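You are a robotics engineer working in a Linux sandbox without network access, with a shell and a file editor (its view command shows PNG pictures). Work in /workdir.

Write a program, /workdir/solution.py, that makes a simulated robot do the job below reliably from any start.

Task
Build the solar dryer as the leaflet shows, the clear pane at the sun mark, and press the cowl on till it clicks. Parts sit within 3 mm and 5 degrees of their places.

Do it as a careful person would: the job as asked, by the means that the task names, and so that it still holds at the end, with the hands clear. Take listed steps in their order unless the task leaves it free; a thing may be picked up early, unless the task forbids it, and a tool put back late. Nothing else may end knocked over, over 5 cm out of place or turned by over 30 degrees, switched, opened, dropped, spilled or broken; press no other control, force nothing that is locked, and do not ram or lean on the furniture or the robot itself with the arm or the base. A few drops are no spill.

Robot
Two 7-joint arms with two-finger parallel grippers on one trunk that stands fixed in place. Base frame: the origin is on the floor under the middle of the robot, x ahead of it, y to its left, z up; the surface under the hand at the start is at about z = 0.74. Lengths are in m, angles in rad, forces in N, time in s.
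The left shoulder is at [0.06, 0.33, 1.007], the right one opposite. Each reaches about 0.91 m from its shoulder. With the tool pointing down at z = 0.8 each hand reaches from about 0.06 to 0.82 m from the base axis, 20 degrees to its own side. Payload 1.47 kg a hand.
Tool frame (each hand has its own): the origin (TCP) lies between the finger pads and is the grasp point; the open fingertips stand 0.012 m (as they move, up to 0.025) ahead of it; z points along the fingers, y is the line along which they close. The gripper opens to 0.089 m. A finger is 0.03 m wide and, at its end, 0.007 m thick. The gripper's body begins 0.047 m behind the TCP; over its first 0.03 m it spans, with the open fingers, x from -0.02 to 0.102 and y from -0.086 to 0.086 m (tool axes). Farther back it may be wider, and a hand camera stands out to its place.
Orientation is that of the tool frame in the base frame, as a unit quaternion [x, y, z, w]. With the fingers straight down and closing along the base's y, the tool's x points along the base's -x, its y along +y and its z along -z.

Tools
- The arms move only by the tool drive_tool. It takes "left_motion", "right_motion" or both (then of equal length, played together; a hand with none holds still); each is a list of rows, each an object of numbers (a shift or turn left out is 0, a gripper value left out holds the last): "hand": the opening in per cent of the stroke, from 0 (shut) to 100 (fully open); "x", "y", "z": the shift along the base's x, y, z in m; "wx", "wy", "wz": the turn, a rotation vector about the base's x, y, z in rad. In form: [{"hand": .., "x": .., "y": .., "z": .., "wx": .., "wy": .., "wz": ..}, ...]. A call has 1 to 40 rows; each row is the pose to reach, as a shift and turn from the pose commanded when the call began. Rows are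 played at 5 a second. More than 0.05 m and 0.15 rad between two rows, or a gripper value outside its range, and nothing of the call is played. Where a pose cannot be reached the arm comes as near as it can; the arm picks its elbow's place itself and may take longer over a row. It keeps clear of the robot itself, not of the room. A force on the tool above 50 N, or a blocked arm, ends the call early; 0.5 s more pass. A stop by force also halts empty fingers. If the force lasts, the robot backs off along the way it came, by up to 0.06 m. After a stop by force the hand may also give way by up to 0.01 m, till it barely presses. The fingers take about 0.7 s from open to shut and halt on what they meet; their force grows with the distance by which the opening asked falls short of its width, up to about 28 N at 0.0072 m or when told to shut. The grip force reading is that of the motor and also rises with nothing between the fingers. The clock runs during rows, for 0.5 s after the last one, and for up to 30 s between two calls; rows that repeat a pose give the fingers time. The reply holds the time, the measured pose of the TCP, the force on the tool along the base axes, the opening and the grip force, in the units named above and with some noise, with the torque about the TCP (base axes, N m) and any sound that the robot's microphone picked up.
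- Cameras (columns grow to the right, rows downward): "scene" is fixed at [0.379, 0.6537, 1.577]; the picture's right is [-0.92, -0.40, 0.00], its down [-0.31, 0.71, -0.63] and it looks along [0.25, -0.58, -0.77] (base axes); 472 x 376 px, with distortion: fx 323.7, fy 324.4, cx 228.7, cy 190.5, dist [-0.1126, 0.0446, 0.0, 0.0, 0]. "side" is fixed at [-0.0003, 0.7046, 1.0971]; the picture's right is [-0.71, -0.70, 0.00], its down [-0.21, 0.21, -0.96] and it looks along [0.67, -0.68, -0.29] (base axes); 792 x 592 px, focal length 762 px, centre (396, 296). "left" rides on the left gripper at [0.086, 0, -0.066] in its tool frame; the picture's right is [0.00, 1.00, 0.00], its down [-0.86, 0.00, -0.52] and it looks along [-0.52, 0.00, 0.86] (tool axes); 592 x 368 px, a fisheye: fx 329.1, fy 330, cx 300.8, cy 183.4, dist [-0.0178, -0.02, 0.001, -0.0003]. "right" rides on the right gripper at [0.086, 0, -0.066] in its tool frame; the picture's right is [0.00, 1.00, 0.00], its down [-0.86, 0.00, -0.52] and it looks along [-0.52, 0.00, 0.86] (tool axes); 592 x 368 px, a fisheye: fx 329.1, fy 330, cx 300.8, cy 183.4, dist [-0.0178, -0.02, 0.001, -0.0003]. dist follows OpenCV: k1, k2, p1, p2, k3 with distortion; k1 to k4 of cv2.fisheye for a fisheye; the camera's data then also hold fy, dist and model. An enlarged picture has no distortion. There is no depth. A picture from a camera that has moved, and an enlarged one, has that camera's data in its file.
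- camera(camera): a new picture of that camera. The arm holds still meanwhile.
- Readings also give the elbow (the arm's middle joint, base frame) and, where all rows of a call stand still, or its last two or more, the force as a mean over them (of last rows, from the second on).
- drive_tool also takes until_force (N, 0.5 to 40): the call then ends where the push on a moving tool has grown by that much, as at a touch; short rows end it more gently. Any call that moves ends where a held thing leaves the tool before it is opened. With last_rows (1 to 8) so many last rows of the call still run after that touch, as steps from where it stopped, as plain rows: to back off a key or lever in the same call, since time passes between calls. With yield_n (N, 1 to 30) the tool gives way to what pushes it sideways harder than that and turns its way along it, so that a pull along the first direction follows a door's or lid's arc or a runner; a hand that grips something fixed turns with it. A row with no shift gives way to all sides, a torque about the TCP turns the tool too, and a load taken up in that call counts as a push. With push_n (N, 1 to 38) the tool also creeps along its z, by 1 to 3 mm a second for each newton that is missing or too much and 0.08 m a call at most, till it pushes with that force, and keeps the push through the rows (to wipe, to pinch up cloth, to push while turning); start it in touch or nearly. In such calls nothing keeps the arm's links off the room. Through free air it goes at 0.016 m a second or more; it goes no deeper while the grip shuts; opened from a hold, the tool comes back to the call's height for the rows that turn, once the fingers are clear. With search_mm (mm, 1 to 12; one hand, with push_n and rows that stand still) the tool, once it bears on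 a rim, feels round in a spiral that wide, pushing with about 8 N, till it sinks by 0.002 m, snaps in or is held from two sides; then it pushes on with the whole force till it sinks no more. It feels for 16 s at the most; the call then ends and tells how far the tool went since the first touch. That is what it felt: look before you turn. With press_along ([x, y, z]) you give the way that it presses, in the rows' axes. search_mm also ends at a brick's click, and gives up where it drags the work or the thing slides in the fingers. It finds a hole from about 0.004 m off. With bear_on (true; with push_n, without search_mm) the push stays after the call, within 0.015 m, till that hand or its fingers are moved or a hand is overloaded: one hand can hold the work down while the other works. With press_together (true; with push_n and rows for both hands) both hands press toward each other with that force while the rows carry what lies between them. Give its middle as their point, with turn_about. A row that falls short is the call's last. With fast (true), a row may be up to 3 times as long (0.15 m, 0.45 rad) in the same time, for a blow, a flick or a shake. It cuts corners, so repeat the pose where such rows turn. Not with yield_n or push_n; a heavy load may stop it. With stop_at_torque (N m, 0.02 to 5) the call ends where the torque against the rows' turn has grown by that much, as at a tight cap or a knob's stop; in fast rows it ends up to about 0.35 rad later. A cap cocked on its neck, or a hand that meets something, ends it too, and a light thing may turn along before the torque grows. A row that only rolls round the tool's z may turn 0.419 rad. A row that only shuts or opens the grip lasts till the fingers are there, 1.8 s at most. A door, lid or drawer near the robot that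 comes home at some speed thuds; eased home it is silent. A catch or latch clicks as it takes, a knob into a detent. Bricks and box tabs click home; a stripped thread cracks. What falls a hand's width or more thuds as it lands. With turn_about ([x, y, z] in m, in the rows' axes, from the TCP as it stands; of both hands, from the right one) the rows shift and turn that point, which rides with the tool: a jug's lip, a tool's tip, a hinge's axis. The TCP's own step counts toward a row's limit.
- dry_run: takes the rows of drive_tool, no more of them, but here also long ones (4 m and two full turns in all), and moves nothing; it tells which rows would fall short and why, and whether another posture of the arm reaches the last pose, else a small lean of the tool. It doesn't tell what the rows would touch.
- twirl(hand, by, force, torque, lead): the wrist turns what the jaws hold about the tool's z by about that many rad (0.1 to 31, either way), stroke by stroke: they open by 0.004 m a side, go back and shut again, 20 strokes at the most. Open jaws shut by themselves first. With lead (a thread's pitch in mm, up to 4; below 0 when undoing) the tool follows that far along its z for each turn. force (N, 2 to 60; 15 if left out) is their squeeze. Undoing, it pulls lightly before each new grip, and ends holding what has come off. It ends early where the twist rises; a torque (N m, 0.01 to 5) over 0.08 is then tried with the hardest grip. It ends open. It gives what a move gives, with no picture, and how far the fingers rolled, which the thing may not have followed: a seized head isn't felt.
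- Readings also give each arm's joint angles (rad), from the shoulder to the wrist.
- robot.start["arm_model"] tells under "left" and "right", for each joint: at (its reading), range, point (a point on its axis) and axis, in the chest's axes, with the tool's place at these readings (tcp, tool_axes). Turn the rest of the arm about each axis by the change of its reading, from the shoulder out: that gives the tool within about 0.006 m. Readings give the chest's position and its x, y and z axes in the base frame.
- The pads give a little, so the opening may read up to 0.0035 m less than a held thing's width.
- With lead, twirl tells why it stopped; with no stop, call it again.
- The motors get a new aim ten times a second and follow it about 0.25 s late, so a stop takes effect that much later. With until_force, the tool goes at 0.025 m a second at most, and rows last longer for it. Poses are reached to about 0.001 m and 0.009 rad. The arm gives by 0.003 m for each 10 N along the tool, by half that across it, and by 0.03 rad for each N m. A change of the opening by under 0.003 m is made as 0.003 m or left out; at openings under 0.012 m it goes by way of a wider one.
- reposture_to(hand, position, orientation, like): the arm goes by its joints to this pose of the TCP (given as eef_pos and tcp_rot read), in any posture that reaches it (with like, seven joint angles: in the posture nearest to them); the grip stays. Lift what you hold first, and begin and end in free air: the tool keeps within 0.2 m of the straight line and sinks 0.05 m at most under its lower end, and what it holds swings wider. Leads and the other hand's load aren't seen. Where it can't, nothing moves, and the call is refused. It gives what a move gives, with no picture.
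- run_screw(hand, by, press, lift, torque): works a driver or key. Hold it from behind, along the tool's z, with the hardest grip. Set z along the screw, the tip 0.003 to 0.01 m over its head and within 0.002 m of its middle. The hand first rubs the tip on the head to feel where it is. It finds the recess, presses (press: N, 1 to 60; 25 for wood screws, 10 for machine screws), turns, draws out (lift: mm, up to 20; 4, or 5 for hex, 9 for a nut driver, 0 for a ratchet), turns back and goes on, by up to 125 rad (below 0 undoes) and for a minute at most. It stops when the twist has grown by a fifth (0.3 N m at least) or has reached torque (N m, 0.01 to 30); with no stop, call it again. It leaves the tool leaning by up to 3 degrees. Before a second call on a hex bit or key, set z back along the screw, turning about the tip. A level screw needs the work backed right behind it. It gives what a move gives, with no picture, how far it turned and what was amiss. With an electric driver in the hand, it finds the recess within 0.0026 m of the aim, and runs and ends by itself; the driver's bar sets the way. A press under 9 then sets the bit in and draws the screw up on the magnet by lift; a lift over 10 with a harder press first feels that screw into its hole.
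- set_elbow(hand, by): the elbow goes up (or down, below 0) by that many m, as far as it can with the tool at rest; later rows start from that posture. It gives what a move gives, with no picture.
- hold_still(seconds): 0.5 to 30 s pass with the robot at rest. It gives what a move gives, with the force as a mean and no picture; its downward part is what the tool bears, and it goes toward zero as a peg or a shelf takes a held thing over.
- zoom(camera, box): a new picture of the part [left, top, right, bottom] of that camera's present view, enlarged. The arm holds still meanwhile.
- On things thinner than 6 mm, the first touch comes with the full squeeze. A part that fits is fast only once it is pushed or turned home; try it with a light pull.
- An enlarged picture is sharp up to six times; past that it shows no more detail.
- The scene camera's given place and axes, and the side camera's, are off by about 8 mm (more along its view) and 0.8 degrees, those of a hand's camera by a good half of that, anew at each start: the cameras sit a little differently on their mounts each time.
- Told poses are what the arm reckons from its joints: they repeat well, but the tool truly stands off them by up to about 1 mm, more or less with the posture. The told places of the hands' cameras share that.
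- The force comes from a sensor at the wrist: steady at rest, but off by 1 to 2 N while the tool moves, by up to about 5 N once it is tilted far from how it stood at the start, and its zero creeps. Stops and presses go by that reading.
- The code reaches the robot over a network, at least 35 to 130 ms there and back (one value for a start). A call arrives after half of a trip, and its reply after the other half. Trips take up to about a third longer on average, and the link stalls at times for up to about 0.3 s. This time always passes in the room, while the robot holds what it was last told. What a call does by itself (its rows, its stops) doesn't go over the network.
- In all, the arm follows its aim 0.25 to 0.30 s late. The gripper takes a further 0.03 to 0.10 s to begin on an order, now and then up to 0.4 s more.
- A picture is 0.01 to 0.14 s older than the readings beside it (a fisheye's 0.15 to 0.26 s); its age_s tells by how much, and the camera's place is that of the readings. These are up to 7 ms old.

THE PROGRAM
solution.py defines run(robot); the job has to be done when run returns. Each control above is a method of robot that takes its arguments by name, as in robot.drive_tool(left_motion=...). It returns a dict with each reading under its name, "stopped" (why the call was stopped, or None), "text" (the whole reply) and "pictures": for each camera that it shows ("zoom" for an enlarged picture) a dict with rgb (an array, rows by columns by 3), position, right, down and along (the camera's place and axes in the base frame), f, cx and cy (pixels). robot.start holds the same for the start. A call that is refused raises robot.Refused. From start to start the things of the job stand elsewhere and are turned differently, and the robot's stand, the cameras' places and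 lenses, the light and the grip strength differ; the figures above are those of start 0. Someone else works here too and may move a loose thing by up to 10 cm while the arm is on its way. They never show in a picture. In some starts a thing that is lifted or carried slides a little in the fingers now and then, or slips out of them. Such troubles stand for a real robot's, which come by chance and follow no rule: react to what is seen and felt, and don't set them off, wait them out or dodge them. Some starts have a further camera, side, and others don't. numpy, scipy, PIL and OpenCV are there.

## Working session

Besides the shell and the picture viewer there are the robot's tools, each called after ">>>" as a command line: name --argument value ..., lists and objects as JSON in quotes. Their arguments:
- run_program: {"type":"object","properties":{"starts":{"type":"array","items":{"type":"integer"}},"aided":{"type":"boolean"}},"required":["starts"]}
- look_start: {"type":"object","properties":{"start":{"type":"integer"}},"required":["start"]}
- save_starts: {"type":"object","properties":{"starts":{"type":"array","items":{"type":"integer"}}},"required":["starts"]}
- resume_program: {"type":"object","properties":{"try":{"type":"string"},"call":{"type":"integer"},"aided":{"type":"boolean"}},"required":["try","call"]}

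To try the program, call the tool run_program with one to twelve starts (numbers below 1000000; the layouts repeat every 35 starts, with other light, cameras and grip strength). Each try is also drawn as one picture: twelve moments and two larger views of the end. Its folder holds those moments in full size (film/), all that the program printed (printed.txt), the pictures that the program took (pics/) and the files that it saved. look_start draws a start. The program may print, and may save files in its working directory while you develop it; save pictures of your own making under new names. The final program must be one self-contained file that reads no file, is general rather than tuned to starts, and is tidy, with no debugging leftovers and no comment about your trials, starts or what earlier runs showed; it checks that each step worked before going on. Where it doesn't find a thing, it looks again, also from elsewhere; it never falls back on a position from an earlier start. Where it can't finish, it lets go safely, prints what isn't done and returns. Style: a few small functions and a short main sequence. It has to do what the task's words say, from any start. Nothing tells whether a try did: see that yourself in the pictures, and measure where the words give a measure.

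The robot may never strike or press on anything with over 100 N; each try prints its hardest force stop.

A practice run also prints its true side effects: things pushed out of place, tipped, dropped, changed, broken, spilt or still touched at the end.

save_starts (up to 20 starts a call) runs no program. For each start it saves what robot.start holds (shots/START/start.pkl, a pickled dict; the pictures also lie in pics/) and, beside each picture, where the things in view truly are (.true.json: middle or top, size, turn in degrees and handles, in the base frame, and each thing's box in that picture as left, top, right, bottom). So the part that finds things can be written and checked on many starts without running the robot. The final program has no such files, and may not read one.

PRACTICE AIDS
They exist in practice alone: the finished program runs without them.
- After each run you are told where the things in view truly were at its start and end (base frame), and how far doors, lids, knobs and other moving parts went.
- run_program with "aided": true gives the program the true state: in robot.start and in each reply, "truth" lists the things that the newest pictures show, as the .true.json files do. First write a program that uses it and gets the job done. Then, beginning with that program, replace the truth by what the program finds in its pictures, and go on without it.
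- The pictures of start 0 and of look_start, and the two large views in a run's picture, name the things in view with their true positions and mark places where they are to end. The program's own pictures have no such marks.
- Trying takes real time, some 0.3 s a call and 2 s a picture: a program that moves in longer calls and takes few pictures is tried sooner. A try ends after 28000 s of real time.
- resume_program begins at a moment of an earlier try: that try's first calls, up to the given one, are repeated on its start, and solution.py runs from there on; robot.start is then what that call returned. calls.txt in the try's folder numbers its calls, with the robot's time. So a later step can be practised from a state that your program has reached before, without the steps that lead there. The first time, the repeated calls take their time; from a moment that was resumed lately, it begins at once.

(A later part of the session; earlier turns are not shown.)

```bash
cd /workdir && cat src/5_arm.py src/6_bench.py src/6_fallen.py
```

```text
# ---------------------------------------------------------------- arms

class Arm:
    """One arm: its kinematics, its moves and its camera."""

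    def __init__(self, robot, side):
        start = robot.start
        self.robot, self.side, self.reply = robot, side, start
        self.sign = 1 if side == "left" else -1
        model = start["arm_model"][side]
        chest = pose(start["chest position"])
        self.points = apply(chest, model["point"])
        self.axes = np.array(model["axis"]) / np.linalg.norm(model["axis"], axis=1, keepdims=True)
        self.angles, self.limits = np.array(model["at"]), np.array(model["range"])
        self.first = chest @ pose(model["tcp"], Rotation.from_matrix(np.array(model["tool_axes"]).T).as_rotvec())
        self.eye_error, self.postures = np.eye(4), {}
        self.lens_view = View(start["pictures"][side], self)
        self.mount = inv(self.first) @ self.lens_view.told
        self.aim, self.lag, self.home = self.pose, np.zeros(3), tool((0.35, 0.52 * self.sign, 1.15), 0, 25)

    def reading(self, name):
        return np.array(self.reply[f"{self.side}_{name}"], float)

    @property
    def pose(self):
        return pose(self.reading("eef_pos"), Rotation.from_quat(self.reading("tcp_rot")).as_rotvec())

    @property
    def width(self):
        return float(self.reading("width"))

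    @property
    def joints(self):
        return self.reading("joint angles")

    @property
    def load(self):
        return -self.reading("contact_force")[2]

    @property
    def root(self):
        return self

    def rides_on(self, other):
        return self is other

    def hand(self, T=None, width=None):
        width = np.clip(self.width if width is None else width, 0, STROKE)
        return Thing(hand_shape(round(width, 3)), self.pose if T is None else T)

    def heading_to(self, p):
        return np.degrees(np.arctan2(p[1] - self.points[0, 1], p[0] - self.points[0, 0]))

    def wrist_yaw(self, T):
        """The tool's heading, counted on from the arm's own without passing the wrist's stop."""
        heading = self.heading_to(T[:3, 3] - 0.247 * T[:3, 2])
        return heading + wrapped(heading_of(T) - heading)

    def forward(self, q):
        """The tool's pose and the joints' points and axes at these joint angles."""
        T, points, axes = np.eye(4), [], []
        for point, axis, turn in zip(self.points, self.axes, q - self.angles):
            points.append(T[:3, :3] @ point + T[:3, 3])
            axes.append(T[:3, :3] @ axis)
            joint = pose(w=axis * turn)
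            joint[:3, 3] = point - joint[:3, :3] @ point
            T = T @ joint
        return T @ self.first, np.array(points), np.array(axes)

    def limbs(self, q):
        """Points along the arm from the shoulder to the gripper's body."""
        T, points, axes = self.forward(q)
        joints = [*points[[0, 3, 5]], *(points[5] + np.outer([0.04, -0.04, 0], axes[5])), points[6],
                  T[:3, 3] - 0.16 * T[:3, 2]]
        return np.vstack([np.linspace(a, b, 9) for a, b in zip(joints, joints[1:])])

    def solve(self, T):
        wrist = T[:3, 3] - 0.247 * T[:3, 2]
        if not 0.25 < np.linalg.norm(wrist - self.points[0]) < 0.72 or wrist[0] + self.sign * wrist[1] < 0.1:
            return None
        heading = self.heading_to(wrist)
        q = np.radians([-self.sign * heading, 10, 0, 95, 0, 65, self.sign * (self.wrist_yaw(T) - heading)])
        free = [0, 1, 3, 4, 5, 6]
        for _ in range(20):
            now, points, axes = self.forward(q)
            error = np.r_[T[:3, 3] - now[:3, 3], turn_between(now, T)]
            if np.abs(error).max() < 1e-3:
                play = np.minimum(q - self.limits[:, 0], self.limits[:, 1] - q).min()
                return q if play > 0.25 and q[3] > 0.68 and q[5] > 0.25 else None
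            jacobian = np.hstack([np.cross(axes, now[:3, 3] - points), axes]).T
            step = np.linalg.lstsq(jacobian[:, free], error, rcond=1e-3)[0]
            q[free] += step * min(1, 0.5 / np.abs(step).max())
        return None

    def posture(self, T):
        """Joint angles that reach T with the elbow up and with some play left, or None."""
        key = (T.round(3) + 0.0).tobytes()
        if key not in self.postures:
            self.postures[key] = self.solve(T)
        return self.postures[key]

    def strain(self, *poses):
        """How awkward the worst of these poses is; infinite if one is out of reach."""
        worst = 0.0
        for T in poses:
            q = self.posture(T)
            if q is None:
                return np.inf
            worst = max(worst, 3 * max(0, 1.15 - q[3]) ** 2 + 3 * max(0, q[3] - 2.5) ** 2
                        + 3 * max(0, 0.65 - q[5]) ** 2 + max(0, abs(q[6]) - 1.8) ** 2 / 2)
        return worst

    def move(self, T=None, width=None, step=0.04, force=None, rest=0, **options):
        """Goes straight to T, or till it feels the force. Returns whether it got there."""
        start, T = self.aim, self.aim if T is None else T
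        shift, turn = T[:3, 3] - start[:3, 3], turn_between(start, T)
        count = int(max(1, np.ceil(np.linalg.norm(shift) / step), np.ceil(np.linalg.norm(turn) / 0.13)))
        if count + rest > 40:
            return (self.move(between(start, T, 0.5), width, step, force, 0, **options)
                    and self.move(T, width, step, force, rest, **options))
        rows = [dict(zip(("x", "y", "z", "wx", "wy", "wz"), (np.r_[shift, turn] * min(1, k / count)).tolist()))
                for k in range(1, count + rest + 1)]
        if width is not None:
            rows = [dict(row, hand=float(np.clip(100 * width / STROKE, 0, 100))) for row in rows]
        if force is not None:
            options["until_force"] = force
        self.reply = self.robot.drive_tool(**{f"{self.side}_motion": rows}, **options)
        self.aim = T
        if self.reply["stopped"] and shift.any():
            self.aim = between(start, T, (self.pose[:3, 3] + self.lag - start[:3, 3]) @ shift / (shift @ shift))
        astray = distance(self.aim, self.pose) > 0.008 or angle(self.aim, self.pose) > 3
        if astray:
            self.aim = self.pose
        return not (self.reply["stopped"] or astray)

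    def push(self, force):
        """Pushes along the tool with this force. Returns whether something clicked."""
        self.reply = self.robot.drive_tool(**{f"{self.side}_motion": [{"z": 0.0}] * 10}, push_n=force, yield_n=2)
        self.aim = self.pose
        return "click" in self.reply["text"] or "snap" in self.reply["text"]

    def settle(self):
        self.reply = self.robot.hold_still(seconds=0.5)

    def follow(self, T, **options):
        """As move, but makes up for the lag that steer has found."""
        return self.move(shifted(T, self.lag), **options)

    def steer(self, T, point, **options):
        """Goes to T and corrects till this point of the tool frame is where it should be."""
        for _ in range(4):
            if not self.follow(T, **options):
                return False
            miss = apply(T, point) - apply(self.pose, point)
            self.lag = np.clip(self.lag + 0.8 * miss, -0.003, 0.003)
            if np.linalg.norm(miss[:2]) < 0.0003:
                break
        return True

    def swing(self, T):
        """Goes to T through free air by the joints, which also brings the elbow back up."""
        q, self.lag = self.posture(T), np.zeros(3)
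        if q is None:
            return False
        try:
            self.reply = self.robot.reposture_to(hand=self.side, position=T[:3, 3].tolist(), like=q.tolist(),
                                                 orientation=Rotation.from_matrix(T[:3, :3]).as_quat().tolist())
        except self.robot.Refused:
            return False
        self.aim = T if distance(T, self.pose) < 0.003 else self.pose
        return self.aim is T

    def picture(self, points=None):
        """A picture of the whole view, or one enlarged on these points, once the arm has come to rest."""
        time.sleep(0.3)
        if points is None:
            return View(self.robot.camera(camera=self.side)["pictures"][self.side], self)
        size = np.array(self.lens_view.image.shape[1::-1])
        uv = np.clip(self.lens_view.project(points, self.pose @ self.mount @ self.eye_error), 0, size)
        middle, half = (uv.max(0) + uv.min(0)) / 2, np.maximum(np.ptp(uv, axis=0) / 2 + 12, 55)
        frame = np.r_[np.maximum(middle - half, 0), np.minimum(middle + half, size)].round().astype(int)
        return View(self.robot.zoom(camera=self.side, box=frame.tolist())["pictures"]["zoom"], self)


# ---------------------------------------------------------------- what is where

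class Bench:
    """The two arms and what is known of the table."""

    def __init__(self, robot):
        self.arms, self.things = [Arm(robot, "left"), Arm(robot, "right")], []
        self.atlas = self.table = self.heights = None
        self.asides = itertools.cycle((0, 0.03, 0.06))

    def other(self, arm):
        return self.arms[arm is self.arms[0]]

    def nearest_arm(self, thing):
        return self.arms[int(thing.middle[1] < 0)]

    def all(self, shape):
        return [thing for thing in self.things if thing.shape is shape]

    @property
    def base(self):
        return self.all(BASE)[0]

    def look(self, arm, points=None):
        view = arm.picture(points)
        view.hands = [each.hand() for each in self.arms]
        return view

    def gap(self, thing, ignore=()):
        """How near a thing comes to the table, to the strange things and to the known ones."""
        points = apply(thing.pose, thing.shape.points)
        heights = self.heights[self.atlas.cells(points)]
        over = points[:, 2] - TABLE - heights
        gaps = [thing.gap(other) for other in self.things if other not in ignore]
        return min(*gaps, over[heights > 0].min(initial=0.05), 0.05 if over.min() > -0.002 else over.min())

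    def arm_gap(self, arm, q, others=None):
        """How near the arm's links come to any thing and to the other arm, on the safe side: it picks its own elbow."""
        limbs, other = arm.limbs(q), self.other(arm)
        others = other.limbs(other.joints) if others is None else others
        over = (limbs[:, 2] - TABLE - self.heights[self.atlas.cells(limbs)]).min()
        return min(np.linalg.norm(limbs[:, None] - others, axis=2).min() - 0.14,
                   0.6 * (min(over, *[thing.gap_to(limbs, 0.13) for thing in self.things]) - 0.047))


ON_TABLE, ROUGHLY = (6, 6, 0, 0, 0, 5), (14, 14, 0, 0, 0, 9)
STATIONS = ((-0.1, 0, 0.26, 0, 35), (-0.12, 0.1, 0.29, -10, 40), (-0.03, 0.06, 0.28, -70, 31),
            (-0.02, 0, 0.28, 0, 15), (-0.03, -0.06, 0.28, 70, 31), (-0.12, -0.1, 0.29, 10, 40))


def level(T):
    return flat(T[0, 3], T[1, 3], TABLE, yaw_of(T))


def spot(bench, atlas, thing):
    """Puts the thing, with its riders, at the likeliest of the places that the atlas offers. Returns the score.

    It stays turned as before where its colours don't tell."""
    last, step, found = yaw_of(thing.pose), 360 if thing.lost else 1 if thing.shape in ROUND else 180, []
    for colour_score, T in atlas.search(thing, bench.things, 3):
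        thing.pose = T @ flat(yaw=step * round((last - yaw_of(T)) / step))
        found.append((colour_score * fit(atlas.views, thing, bench.things, ROUGHLY, riders=True), thing.pose))
    score, thing.pose = max(found, key=lambda each: each[0])
    return score


def spot_nearby(bench, views, thing):
    return spot(bench, Atlas(views, *[(c - 0.14, c + 0.14) for c in thing.pose[:2, 3]]), thing)


def survey(bench):
    """Pictures of the whole table from both hands, each time from somewhat different places."""
    views, aside = [], next(bench.asides)
    for arm in bench.arms:
        park(bench, bench.other(arm))
        for x, y, tilt in ((0.45, 0.12, 35), (0.58, 0.3, 48), (0.45, 0.45, 35)):
            fly(bench, arm, tool((x + aside, (y - 2 * aside) * arm.sign, 1.15), 0, tilt))
            views.append(bench.look(arm))
        park(bench, arm)
    return views


def take_stock(bench, views):
    """Finds every part, and what else stands on the table."""
    bench.atlas = Atlas(views)
    for shape, slots in ((ROOF, ()), (RACK, RACK_SLOTS), (STAND, STAND_SLOTS), (SIEVE, ()), (SIEVE, ()),
                         (STONE, ()), (COWL, ()), (PIPE, ()), (THERMOMETER, ())):
        thing = Thing(shape)
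        bench.things += [thing, *[Thing(part, local, thing) for part, local in slots]]
        if spot(bench, bench.atlas, thing) < 0.22 and not slots:
            thing.forget()
    bench.table, bench.heights = bench.atlas.ground(bench.things)
    if any([find_loose(bench, views, thing) for thing in bench.things if thing.lost]):
        bench.table, bench.heights = bench.atlas.ground(bench.things)


def look_around(bench, arm, middle, points, stations):
    """Enlarged pictures of these points, from stations about the middle."""
    park(bench, bench.other(arm))
    for x, y, z, turn, tilt in stations:
        poses = [flat(*middle, arm.heading_to(middle)) @ tool((x - back, y, z + up), turn, tilt)
                 for up in (0, 0.05, 0.1) for back in (*np.arange(0, 0.2, 0.02), -0.04, -0.08)]
        for T in poses:
            if arm.strain(T) < 1 and (bench.heights is None or bench.gap(arm.hand(T, STROKE)) > 0.03):
                fly(bench, arm, T)
                yield bench.look(arm, points)
                break


def calibrate(bench, arm):
    """Finds how the arm's camera sits on its mount, from the base seen from several sides."""
    base, first, seen = bench.base, bench.base.pose, []
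    for view in look_around(bench, arm, first[:3, 3], apply(first, BASE.corners * 1.15), STATIONS):
        fit([view], base, bench.things, (20, 20, 12, 0.5, 0.5, 4))
        if fit([view], base, bench.things, (3, 3, 3, 2, 2, 1)) > 0.55:
            seen.append((view, view.project(base.corners)))
        base.pose = first
    park(bench, arm)
    if len(seen) < 4:
        return False

    def misses(x):
        corners = apply(first @ flat(x[6], x[7], 0, x[8]), BASE.corners)
        return np.concatenate([x[:6] * 100] + [(view.project(corners, view.told @ pose(x[:3], x[3:6])) - uv).ravel()
                                               for view, uv in seen])

    x = least_squares(misses, np.zeros(9), loss="soft_l1", x_scale="jac").x
    arm.eye_error, base.pose = pose(x[:3], x[3:6]), first @ flat(x[6], x[7], 0, x[8])
    turn_right_way([view for view, _ in seen], base, bench.things)
    return True


def get_bearings(bench):
    """Finds the base, calibrates both cameras on it, and finds the parts."""
    bench.things = [Thing(BASE)]
    for _ in range(3):
        views = survey(bench)
        if spot(bench, Atlas(views), bench.base) > 0.2 and all(calibrate(bench, arm) for arm in bench.arms):
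            return take_stock(bench, views)
    raise Trouble("the base was not found")


def sight(bench, arm, thing):
    """Looks for the thing at and around its last known place, from where the arm is. Returns whether it is there."""
    root = thing.root
    if inspect(bench, arm, thing, 0.45 if root.stands else 0.3):
        return True
    if not root.stands:
        return False
    last = root.pose
    spot_nearby(bench, [bench.look(arm)], root)
    there = inspect(bench, arm, thing, 0.28)
    root.pose = root.pose if there else last
    return there


def inspect(bench, arm, thing, enough):
    """Measures the thing's pose in an enlarged picture, if it is there. Returns whether it is."""
    root, before = thing.root, {each: each.local for each in bench.things}
    views = [bench.look(arm, np.vstack([thing.corners + d for d in ([0.008, 0.008, 0], [-0.008, -0.008, 0])]))]
    score = fit(views, root, bench.things, ON_TABLE, flat(*root.middle, yaw_of(root.pose)), riders=True)
    for rider in bench.all(POST) if thing.shape is POST else [thing]:
        if rider.rides_on(root):
            turn_right_way(views, rider, bench.things)
    if thing is not root:
        score = fit(views, thing, bench.things, (3, 2, 0.5, 1.5, 0.5, 1.5))
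    elif thing.shape.marks:
        score = fit(views, thing, bench.things, (2, 2, 0, 0, 0, 4), flat(*root.middle), riders=True)
    if score < enough:
        for each, local in before.items():
            each.local = local
    return score >= enough


# ---------------------------------------------------------------- finding a part that may lie in any way

def unexplained(bench, view, others, tints, points):
    """How well the tints fit where these points are seen, less so where something known shows them.

    Also tells which of the points are in sight."""
    maps, table, tall, uv = colour_maps(view), bench.atlas.grid[bench.table], bench.heights > 0.07, view.project(points)
    known, seen = np.ones((len(tints), *view.image.shape[:2]), np.float32), view.sample(uv, maps["seen"])
    for canvas in known:
        view.paint(canvas, table[apply(inv(view.eye), table)[:, 2] > 0.05], 0)
    for other in sorted(others, key=lambda other: other.middle[2]):
        covered = 0 * known[0]
        for solid in other.shape.opaque:
            for canvas, value in zip([covered, *known], [1, *[float(solid.tint == tint) for tint in tints]]):
                view.paint(canvas, apply(other.pose, solid.points), value)
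        in_line = view.sample(uv, covered) > 0.5
        seen[in_line] *= ~other.hides(points[in_line], view.eye[:3, 3], -0.002)
    strange = view.project(np.linspace(0, UP, 40)[:, None] * bench.heights[tall, None] + bench.atlas.grid[tall])
    known[:, *strange[view.inside(strange, 0)].astype(int).T[::-1]] = 1
    fits = sum(maps[tint] * (1 - 0.65 * cv2.dilate(canvas, np.ones((5, 5)))) for tint, canvas in zip(tints, known))
    return view.sample(uv, np.minimum(fits, 1)), seen


class Traces:
    """How much each voxel over a part of the table looks as if the thing that is sought were there."""

    def __init__(self, bench, views, thing, x=(0.26, 1.02), y=(-0.76, 0.68), voxel=0.008):
        self.shape, self.voxel, self.random = thing.shape, voxel, np.random.default_rng(0)
        axes = [np.arange(*ends, voxel, np.float32) for ends in (x, y, (TABLE, TABLE + 0.25))]
        self.space = np.stack(np.meshgrid(*axes, indexing="ij"), -1)
        others, columns = [other for other in bench.things if other is not thing], np.vstack(self.space)
        logs, count = -0.7, 0.35
        for view in views:
            fits, seen = unexplained(bench, view, others, thing.shape.tints, columns)
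            logs, count = logs + seen * np.log(fits + 0.1), count + seen
        volume = np.exp(logs / count) * bench.table[bench.atlas.cells(columns[:, 0])][:, None]
        for other in others:
            near = np.linalg.norm(columns[:, 0, :2] - other.pose[:2, 3], axis=1) < other.shape.radius
            points = apply(inv(other.pose), columns[near])
            inside = np.any([solid.heights(points).max(-1) < -0.003 for solid in other.shape.solids], axis=0)
            volume[near] = np.where(inside, -0.3, volume[near])
        self.volume = volume.reshape(self.space.shape[:3])
        self.body, self.core = self.points_in(thing.shape.opaque, 80), self.points_in(thing.shape.solids[:1], 30)

    def points_in(self, solids, count):
        area = sum(solid.area for solid in solids)
        return np.vstack([0.92 * self.random.choice(solid.points, round(count * solid.area / area))
                          + 0.08 * solid.points.mean(0) for solid in solids]) - self.shape.middle

    def at(self, points, turns, middles):
        placed = np.einsum("nij,kj->ink", turns.as_matrix(), points) + (middles - self.space[0, 0, 0]).T[..., None]
        return map_coordinates(self.volume, placed / self.voxel, order=1, mode="grid-constant", cval=-0.3)

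    def scores(self, turns, middles):
        """High where the thing lies in the traces, low down, and sticks in nothing else."""
        return (self.at(self.body, turns, middles).mean(1) - 2 * (middles[:, 2] - TABLE)
                + np.minimum(self.at(self.core, turns, middles), 0).mean(1))

    def score(self, T):
        return max(0, self.at(self.body, Rotation.from_matrix([T[:3, :3]]), apply(T, [self.shape.middle])).mean())

    def hunt(self, apart, lever=0.0, count=1500):
        """Lets many copies of the thing settle into the traces. Returns the best poses that lie apart."""
        random, weights = self.random, np.maximum(self.volume.ravel(), 1e-3) ** 6
        turns = Rotation.from_euler("zxz", random.integers([4, 4, 360], size=(count, 3)) * [90, 90, 1], True)
        middles = (random.choice(self.space.reshape(-1, 3), count, p=weights / weights.sum())
                   - turns.apply(random.choice(self.body, count)))
        scores, found = self.scores(turns, middles), []
        for scale in np.geomspace(1, 0.05, 100):
            new_turns = Rotation.from_rotvec(scale * random.normal(size=(count, 3)) * [0.2, 0.2, 0.4]) * turns
            new_middles = middles + scale * random.normal(size=(count, 3)) * [0.02, 0.02, 0.01]
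            new = self.scores(new_turns, new_middles)
            better = new > scores
            turns[better], middles[better], scores[better] = new_turns[better], new_middles[better], new[better]
        marks = np.hstack([middles, lever * turns.apply(UP)])
        for _ in range(5):
            best = scores.argmax()
            found.append(pose(middles[best], turns[best].as_rotvec()) @ pose(-self.shape.middle))
            scores[np.linalg.norm(marks - marks[best], axis=1) < apart] = -9
        return found


def fit_any_way(views, thing, scene, poses, weight=lambda T: 1):
    """Fits the thing from each of the poses, and then turned over in the ways that look alike. Returns the score."""
    shape = thing.shape

    def score(by):
        along = 20 if shape is POST else by
        fitted = fit(views, thing, scene, (by, by, along, by, by, by), thing.pose @ pose(shape.middle))
        return fitted * weight(thing.pose) * (1 - lean_of(thing.pose) / (900 if shape in (STONE, SIEVE, ROOF) else 9000))

    best = likeliest(thing, poses, lambda: score(6))
    if shape not in ROUND:
        flips = [thing.pose @ turned(shape.middle, (over, 0, 0)) @ flat(yaw=turn)
                 for over in (0, 180) for turn in range(0, 360, 360 // max(2, shape.alike))]
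        best = likeliest(thing, flips, lambda: score(3))
    turn_right_way(views, thing, scene)
    return best


def examine(bench, views, thing):
    """Finds in close pictures how the thing lies near its supposed place. Returns the score."""
    reach = 0.7 * thing.shape.radius + 0.03
    traces = Traces(bench, views, thing, *[(c - reach, c + reach) for c in thing.middle[:2]], reach / 28)
    poses = [thing.pose, *traces.hunt(0.012, 0.03)]
    if thing.shape is POST:
        poses += [T @ flat(yaw=np.degrees(np.arctan2(T[2, 1], T[2, 0]))) for T in poses]
    return fit_any_way(views, thing, bench.things, poses, traces.score)


def find_loose(bench, views, thing):
    """Finds a part wherever and however it lies. Returns whether it was found."""
    traces, found, radius = Traces(bench, views, thing), [], thing.shape.radius
    for T in [*traces.hunt(0.02 + radius / 4), Atlas(views).search(thing, bench.things, 1)[0][1]]:
        thing.pose = T
        edges = fit(views, thing, bench.things, (8,) * 6, pose(thing.middle))
        found.append(((edges + 0.2) * traces.score(thing.pose), thing.pose))
    for _, thing.pose in sorted(found, key=lambda each: -each[0])[:3]:
        points = thing.middle + box(1, 1, 0.2) * (0.6 * radius + 0.02)
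        views = list(look_around(bench, bench.nearest_arm(thing), thing.middle, points, STATIONS[2:5]))
        if views and examine(bench, views, thing) > 0.22:
            thing.pose = level(thing.pose) if thing.stands else thing.pose
            return True
    thing.forget()
    return False
```

```bash
cd /workdir && cat src/7_plan.py
```

```text
# ---------------------------------------------------------------- choosing grips and ways

def pinch(width, play, T, cost):
    """A grip on a part of this width (mm), with the ends of the pads at T in the part's frame."""
    return SimpleNamespace(width=width * MM, opening=(width + play) * MM, cost=cost,
                           pose=T @ flat(z=0.008 - fingertip(width * MM)))


def from_above(width, tip, play, spots, best_tilt=15, leeway=50, frame=np.eye(4)):
    """Grips at these (x, y, heading), with the fingertips down at the height `tip` (mm)."""
    grips = []
    for (x, y, heading), tilt in itertools.product(spots, (0, 10, 18, 26, 34, 42, 50)):
        z = tip + 16 * np.sin(np.radians(tilt)) + 8 * np.cos(np.radians(tilt))
        T = frame @ tool(np.array([x, y, z]) * MM, heading, tilt)
        grips.append(pinch(width, play, T, ((tilt - best_tilt) / leeway) ** 2))
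    return grips


def from_aside(width, x, z, step, tilts, cost=0.0):
    """Grips from the side or from below, at headings a step apart and with the camera either way."""
    return [pinch(width, 20, flat(yaw=heading) @ tool((-x * MM, 0, z * MM), 0, tilt) @ flat(yaw=roll), cost)
            for heading, tilt, roll in itertools.product(range(0, 360, step), tilts, (0, 180))]


def around(step):
    return [(0, 0, heading) for heading in range(0, 360, step)]


def by_other_edges(half_width):
    return from_aside(4, half_width - 16, 118, 180, (60, 90)) + from_aside(4, 0, 14, 180, (140, 160, 180))


GRIPS = {
    BASE: from_above(59.2, 22.6, 9, around(180), best_tilt=0, leeway=10), STONE: from_above(48, 6, 20, around(180)),
    POST: from_above(24, 116, 14, around(90)), PANE: from_above(4.6, 110, 22, around(180)),
    WALL: from_above(4, 104, 22, around(180)), PANEL: from_above(4, 104, 22, around(180)),
    SIEVE: from_above(10, 5, 18, [(x * turn, y, 90 - 90 * turn) for y in (-51.2, 51.2) for turn in (1, -1)
                                  for x in (0, 15)]),
    ROOF: from_above(46, 8, 20, around(15)), PIPE: from_above(34, 32, 20, around(18)),
    COWL: from_above(50, 10, 20, around(18)), THERMOMETER: from_above(38, 29.5, 20, around(15))}
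SPARE_GRIPS = {
    POST: [grip for z, cost in ((70, 0), (35, 0.2), (125, 0.6))
           for grip in from_aside(24, 0, z, 90, (60, 75, 90, 105, 120), cost)],
    WALL: by_other_edges(58) + from_above(7.5, 13, 14, around(180), frame=pose((0, 0, 0.04), (-np.pi / 2, 0, 0))),
    PANEL: by_other_edges(78), PANE: by_other_edges(78),
    SIEVE: from_above(10, 5, 18, [(x, 0, heading) for x in (-66.7, 66.7) for heading in (90, 270)]),
    PIPE: from_aside(34, 0, 12, 18, (75, 90, 110, 135)), COWL: from_aside(42, 0, 4, 18, (90, 115, 140, 165)),
    THERMOMETER: from_aside(5, 0, 6, 18, (90, 120, 145, 170))}


class Seat:
    """Where a part belongs: its pose on a carrier, how deep it goes in, and the parts that guide it."""

    def __init__(self, name, shape, carrier, local, depth=0, guides=(), way=None):
        self.name, self.shape, self.carrier, self.local = name, shape, carrier, local
        self.depth, self.guides, self.part, self.done = depth * MM, guides, None, False
        self.way = [UP * (self.depth + 0.015)] if way is None else way

    @property
    def pose(self):
        return self.carrier.pose @ self.local if self.carrier else self.local

    def turns(self):
        ways = self.shape.ways or 18
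        return [flat(yaw=360 * k / ways) for k in range(ways)]

    def stations(self, turn):
        """The part's poses on its way in, the seated one last."""
        return [self.pose @ flat(*offset) @ turn for offset in [*self.way, (0, 0, 0)]]


def plans_for(arm, thing, grip, seat):
    """The plans to take a thing with this grip, unless a hand has it, and to bring it to the seat, if there is one.

    Each lists the poses and openings that the hand goes through, with the carrier that it may come close to there."""
    pick, cost, taking = thing.pose @ grip.pose, grip.cost, []
    if not isinstance(thing.carrier, Arm):
        lift = 0.03 if thing.shape is BASE else 0.05 if thing.shape is STONE else max(0.1, thing.shape.height)
        elsewhere = np.linalg.norm((arm.pose - pick)[:2, 3]) > 0.1 or angle(arm.pose, pick) > 13
        cost += arm.strain(pick, raised(pick, lift)) + 0.15 * elsewhere
        taking = [(backed(pick, by), grip.opening, thing.carrier) for by in (0, 0.04, 0.1)]
    if seat is None:
        yield SimpleNamespace(arm=arm, thing=thing, grip=grip, seat=None, poses=taking,
                              cost=cost + bool(taking) * (2 - lean_of(pick) / 90) ** 2)
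    for turn in seat.turns() if seat and cost < np.inf else []:
        first, *_, put = [T @ grip.pose for T in seat.stations(turn)]
        putting = [(put, grip.width + 0.012), (raised(first, 0.05), grip.width), (first, grip.width)]
        turning = bool(taking) * abs(arm.wrist_yaw(put) - arm.wrist_yaw(pick)) / 900
        yield SimpleNamespace(arm=arm, thing=thing, grip=grip, seat=seat, turn=turn,
                              poses=taking + [(T, width, seat.carrier) for T, width in putting],
                              cost=cost + turning + arm.strain(put, first, raised(first, 0.03)))


def crowding(bench, plan, ignore=()):
    """The cost of the tight places in a plan; infinite if the hand or the arm would touch something."""
    arm, other, cost = plan.arm, bench.other(plan.arm), 0.0
    parked = other.limbs(other.posture(other.home))
    for T, width, carrier in plan.poses:
        gap = min(bench.gap(arm.hand(T, width), [plan.thing, carrier, *ignore]),
                  bench.arm_gap(arm, arm.posture(T), parked) if arm.posture(T) is not None else 0.05)
        if gap < 0.001:
            return np.inf
        cost = max(cost, ramp(gap, 0.012, 0.0))
    return cost


def cheapest(plans, further_cost, limit=4):
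    """The plan that costs least, or None. The further cost is only worked out for those that may win."""
    best = None
    for plan in sorted(plans, key=lambda plan: plan.cost):
        if plan.cost >= limit:
            break
        plan.cost += further_cost(plan)
        if plan.cost < limit:
            best, limit = plan, plan.cost
    return best


def choose(bench, things, seat, ignore=()):
    """The best plan to bring one of these things to the seat or, with no seat, to get hold of it in any way."""
    plans = []
    for thing in things:
        grips = GRIPS[thing.shape] + ([] if seat else SPARE_GRIPS.get(thing.shape, []))
        holds = itertools.product(bench.arms, grips)
        if thing.carrier in bench.arms:
            holds = [(thing.carrier, SimpleNamespace(**vars(thing.grip) | {"pose": inv(thing.local)}))]
        plans += [plan for arm, grip in holds for plan in plans_for(arm, thing, grip, seat)]
    return cheapest(plans, lambda plan: crowding(bench, plan, ignore))


def meeting_cost(plan, point):
    """Finds how the held thing is best turned at this point for the plan's hand to take it over."""
    thing, taker, giver = plan.thing, plan.arm, plan.thing.carrier
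    held, taken = inv(thing.local), plan.grip.pose
    if held[:3, 2] @ taken[:3, 2] > 0.35 or min(
            giver.hand(held @ flat(z=-back), thing.grip.opening).gap(taker.hand(taken @ flat(z=-by), plan.grip.opening))
            for back, by in ((0, 0), (0.03, 0), (0, 0.03))) < 0.006:
        return np.inf
    across = Rotation.align_vectors([0, taker.sign, 0], (held - taken)[:3, 2])[0].as_rotvec()
    options = [(np.inf, None)]
    for roll in np.radians(range(0, 360, 30)):
        T = pose(point, (0, roll, 0)) @ pose(w=across) @ pose(-thing.shape.middle)
        if max((T @ held)[2, 2], (T @ taken)[2, 2]) < 0.15:
            options.append((giver.strain(T @ held) + taker.strain(T @ taken, T @ taken @ flat(z=-0.09)), T))
    cost, plan.place = min(options, key=lambda each: each[0])
    return cost


def choose_meeting(bench, thing, seat):
    """The best plan for the other hand to take the held thing over: with a grip that serves the seat, if it can."""
    taker, others = bench.other(thing.carrier), [other for other in bench.things if other is not thing]
    point = (bench.base.pose[0, 3], 0, max(other.corners[:, 2].max() for other in others) + 0.16)
    for grips, goal in ((GRIPS[thing.shape], seat), (SPARE_GRIPS.get(thing.shape, []), None), (GRIPS[thing.shape], None)):
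        plans = [plan for grip in grips for plan in plans_for(taker, thing, grip, goal)]
        best = cheapest(plans, lambda plan: meeting_cost(plan, point) + crowding(bench, plan), 3)
        if best:
            return best
    raise Trouble(f"the {thing.shape.name} cannot be handed over")


def lifted(arm, T, z):
    """T raised toward the height z as far as the arm reaches."""
    poses = [raised(T, by) for by in np.linspace(max(0, z - T[2, 3]), 0, 6)]
    return next((P for P in poses if arm.posture(P) is not None), T)


def roomiest(ways, room, enough):
    """The first of the ways that has room enough, or else the one with the most."""
    tried = []
    for way in ways:
        tried.append((room(way), way))
        if tried[-1][0] >= enough:
            break
    return max(tried, key=lambda each: each[0])[1]


def fly(bench, arm, goal, width=STROKE):
    """Takes the empty hand to the goal, over whatever is in the way."""
    def room(way):
        postures = [arm.posture(T) for T in way]
        if bench.heights is None or any(q is None for q in postures):
            return 0.0
        return min(min(bench.gap(arm.hand(arm.forward(q)[0], width)), bench.arm_gap(arm, q))
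                   for q in np.linspace(*postures, 14))

    ways = ((lifted(arm, arm.aim, z), lifted(arm, goal, z)) for z in np.arange(0.98, 1.23, 0.04))
    start, end = roomiest(ways, room, 0.04)
    if distance(start, arm.aim) > 0.002:
        arm.move(start)
    if abs(arm.width - width) > 0.01:
        arm.move(width=width, rest=2)
    there = arm.swing(end) or arm.swing(arm.home) and arm.swing(end) or arm.move(end)
    if not (there and (distance(end, goal) < 0.001 or arm.move(goal))):
        raise Trouble(f"the {arm.side} arm did not get through")


def park(bench, arm):
    if distance(arm.aim, arm.home) > 0.01:
        fly(bench, arm, arm.home)


def route(arm, start, end):
    """Tool poses along a straight way, turned the way round that the wrist can follow."""
    yaw = arm.wrist_yaw(end) - arm.wrist_yaw(start)
    count = int(max(distance(start, end) / 0.025, abs(yaw) / 7)) + 1
    poses = []
    for part in np.linspace(0, 1, count + 1):
        T = flat(yaw=yaw * part) @ between(start, flat(yaw=-yaw) @ end, part)
        T[:3, 3] = start[:3, 3] + (end[:3, 3] - start[:3, 3]) * part
        poses.append(T)
    return poses


def carrying_way(bench, arm, thing, goal):
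    """The lowest way for the hand and the held thing to above the goal that clears everything, sagging or not."""
    sag = 0.04 if thing.shape is SIEVE else 0.02

    def room(way):
        return min(min(bench.gap(Thing(thing.shape, T @ thing.local), [thing]),
                       bench.gap(Thing(thing.shape, raised(T, -sag) @ thing.local), [thing]) + 0.01,
                       bench.gap(arm.hand(T), [thing]), 0.05 if arm.posture(T) is not None else 0.0) for T in way)

    ways = (route(arm, lifted(arm, arm.aim, z), lifted(arm, goal, max(z, goal[2, 3])))
            for z in arm.aim[2, 3] + np.arange(0.005, 0.33, 0.025))
    return roomiest(ways, room, 0.018)


def lookouts(bench, plan):
    """Poses, the best first, from which the idle hand sees the held part at its seat and is not in the way."""
    worker, thing, arm = plan.arm, plan.thing, bench.other(plan.arm)
    way = [T @ inv(thing.local) for T in plan.seat.stations(plan.turn)]
    way = [between(a, b, part) for a, b in zip(way, [*way[1:], raised(way[-1], 0.12)]) for part in (0, 0.5, 1)]
    hands = [worker.hand(T, STROKE) for T in way]
    limbs = np.vstack([worker.limbs(q) for q in [worker.joints, *map(worker.posture, way)] if q is not None])
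    middle, options = (thing.corners.mean(0) + bench.base.pose[:3, 3] + UP * 0.06) / 2, []
    for azimuth, polar, under in itertools.product(range(0, 360, 20), (30, 42, 54), (False, True)):
        toward = flat(yaw=azimuth)[:3, :3] @ [np.sin(np.radians(polar)), 0, np.cos(np.radians(polar))]
        T = tool((0, 0, 0), azimuth, 25 - polar) if under else tool((0, 0, 0), azimuth + 180, polar + 25)
        T[:3, 3] = middle + 0.34 * toward - T[:3, :3] @ arm.mount[:3, 3]
        cost, hand, q = arm.strain(T) + 1.5 * (1 - abs(toward @ worker.pose[:3, 1])), arm.hand(T), arm.posture(T)
        if cost < 3 and min(bench.arm_gap(arm, q, limbs), bench.gap(hand), *map(hand.gap, hands)) > 0.04:
            in_sight = [len(edges_in_sight([thing], scene, (T @ arm.mount)[:3, 3])[0])
                        for scene in ([*bench.things, worker.hand()], [])]
            options.append((cost + 2 * (1 - in_sight[0] / in_sight[1]), T))
    return [T for _, T in sorted(options, key=lambda each: each[0])]
```

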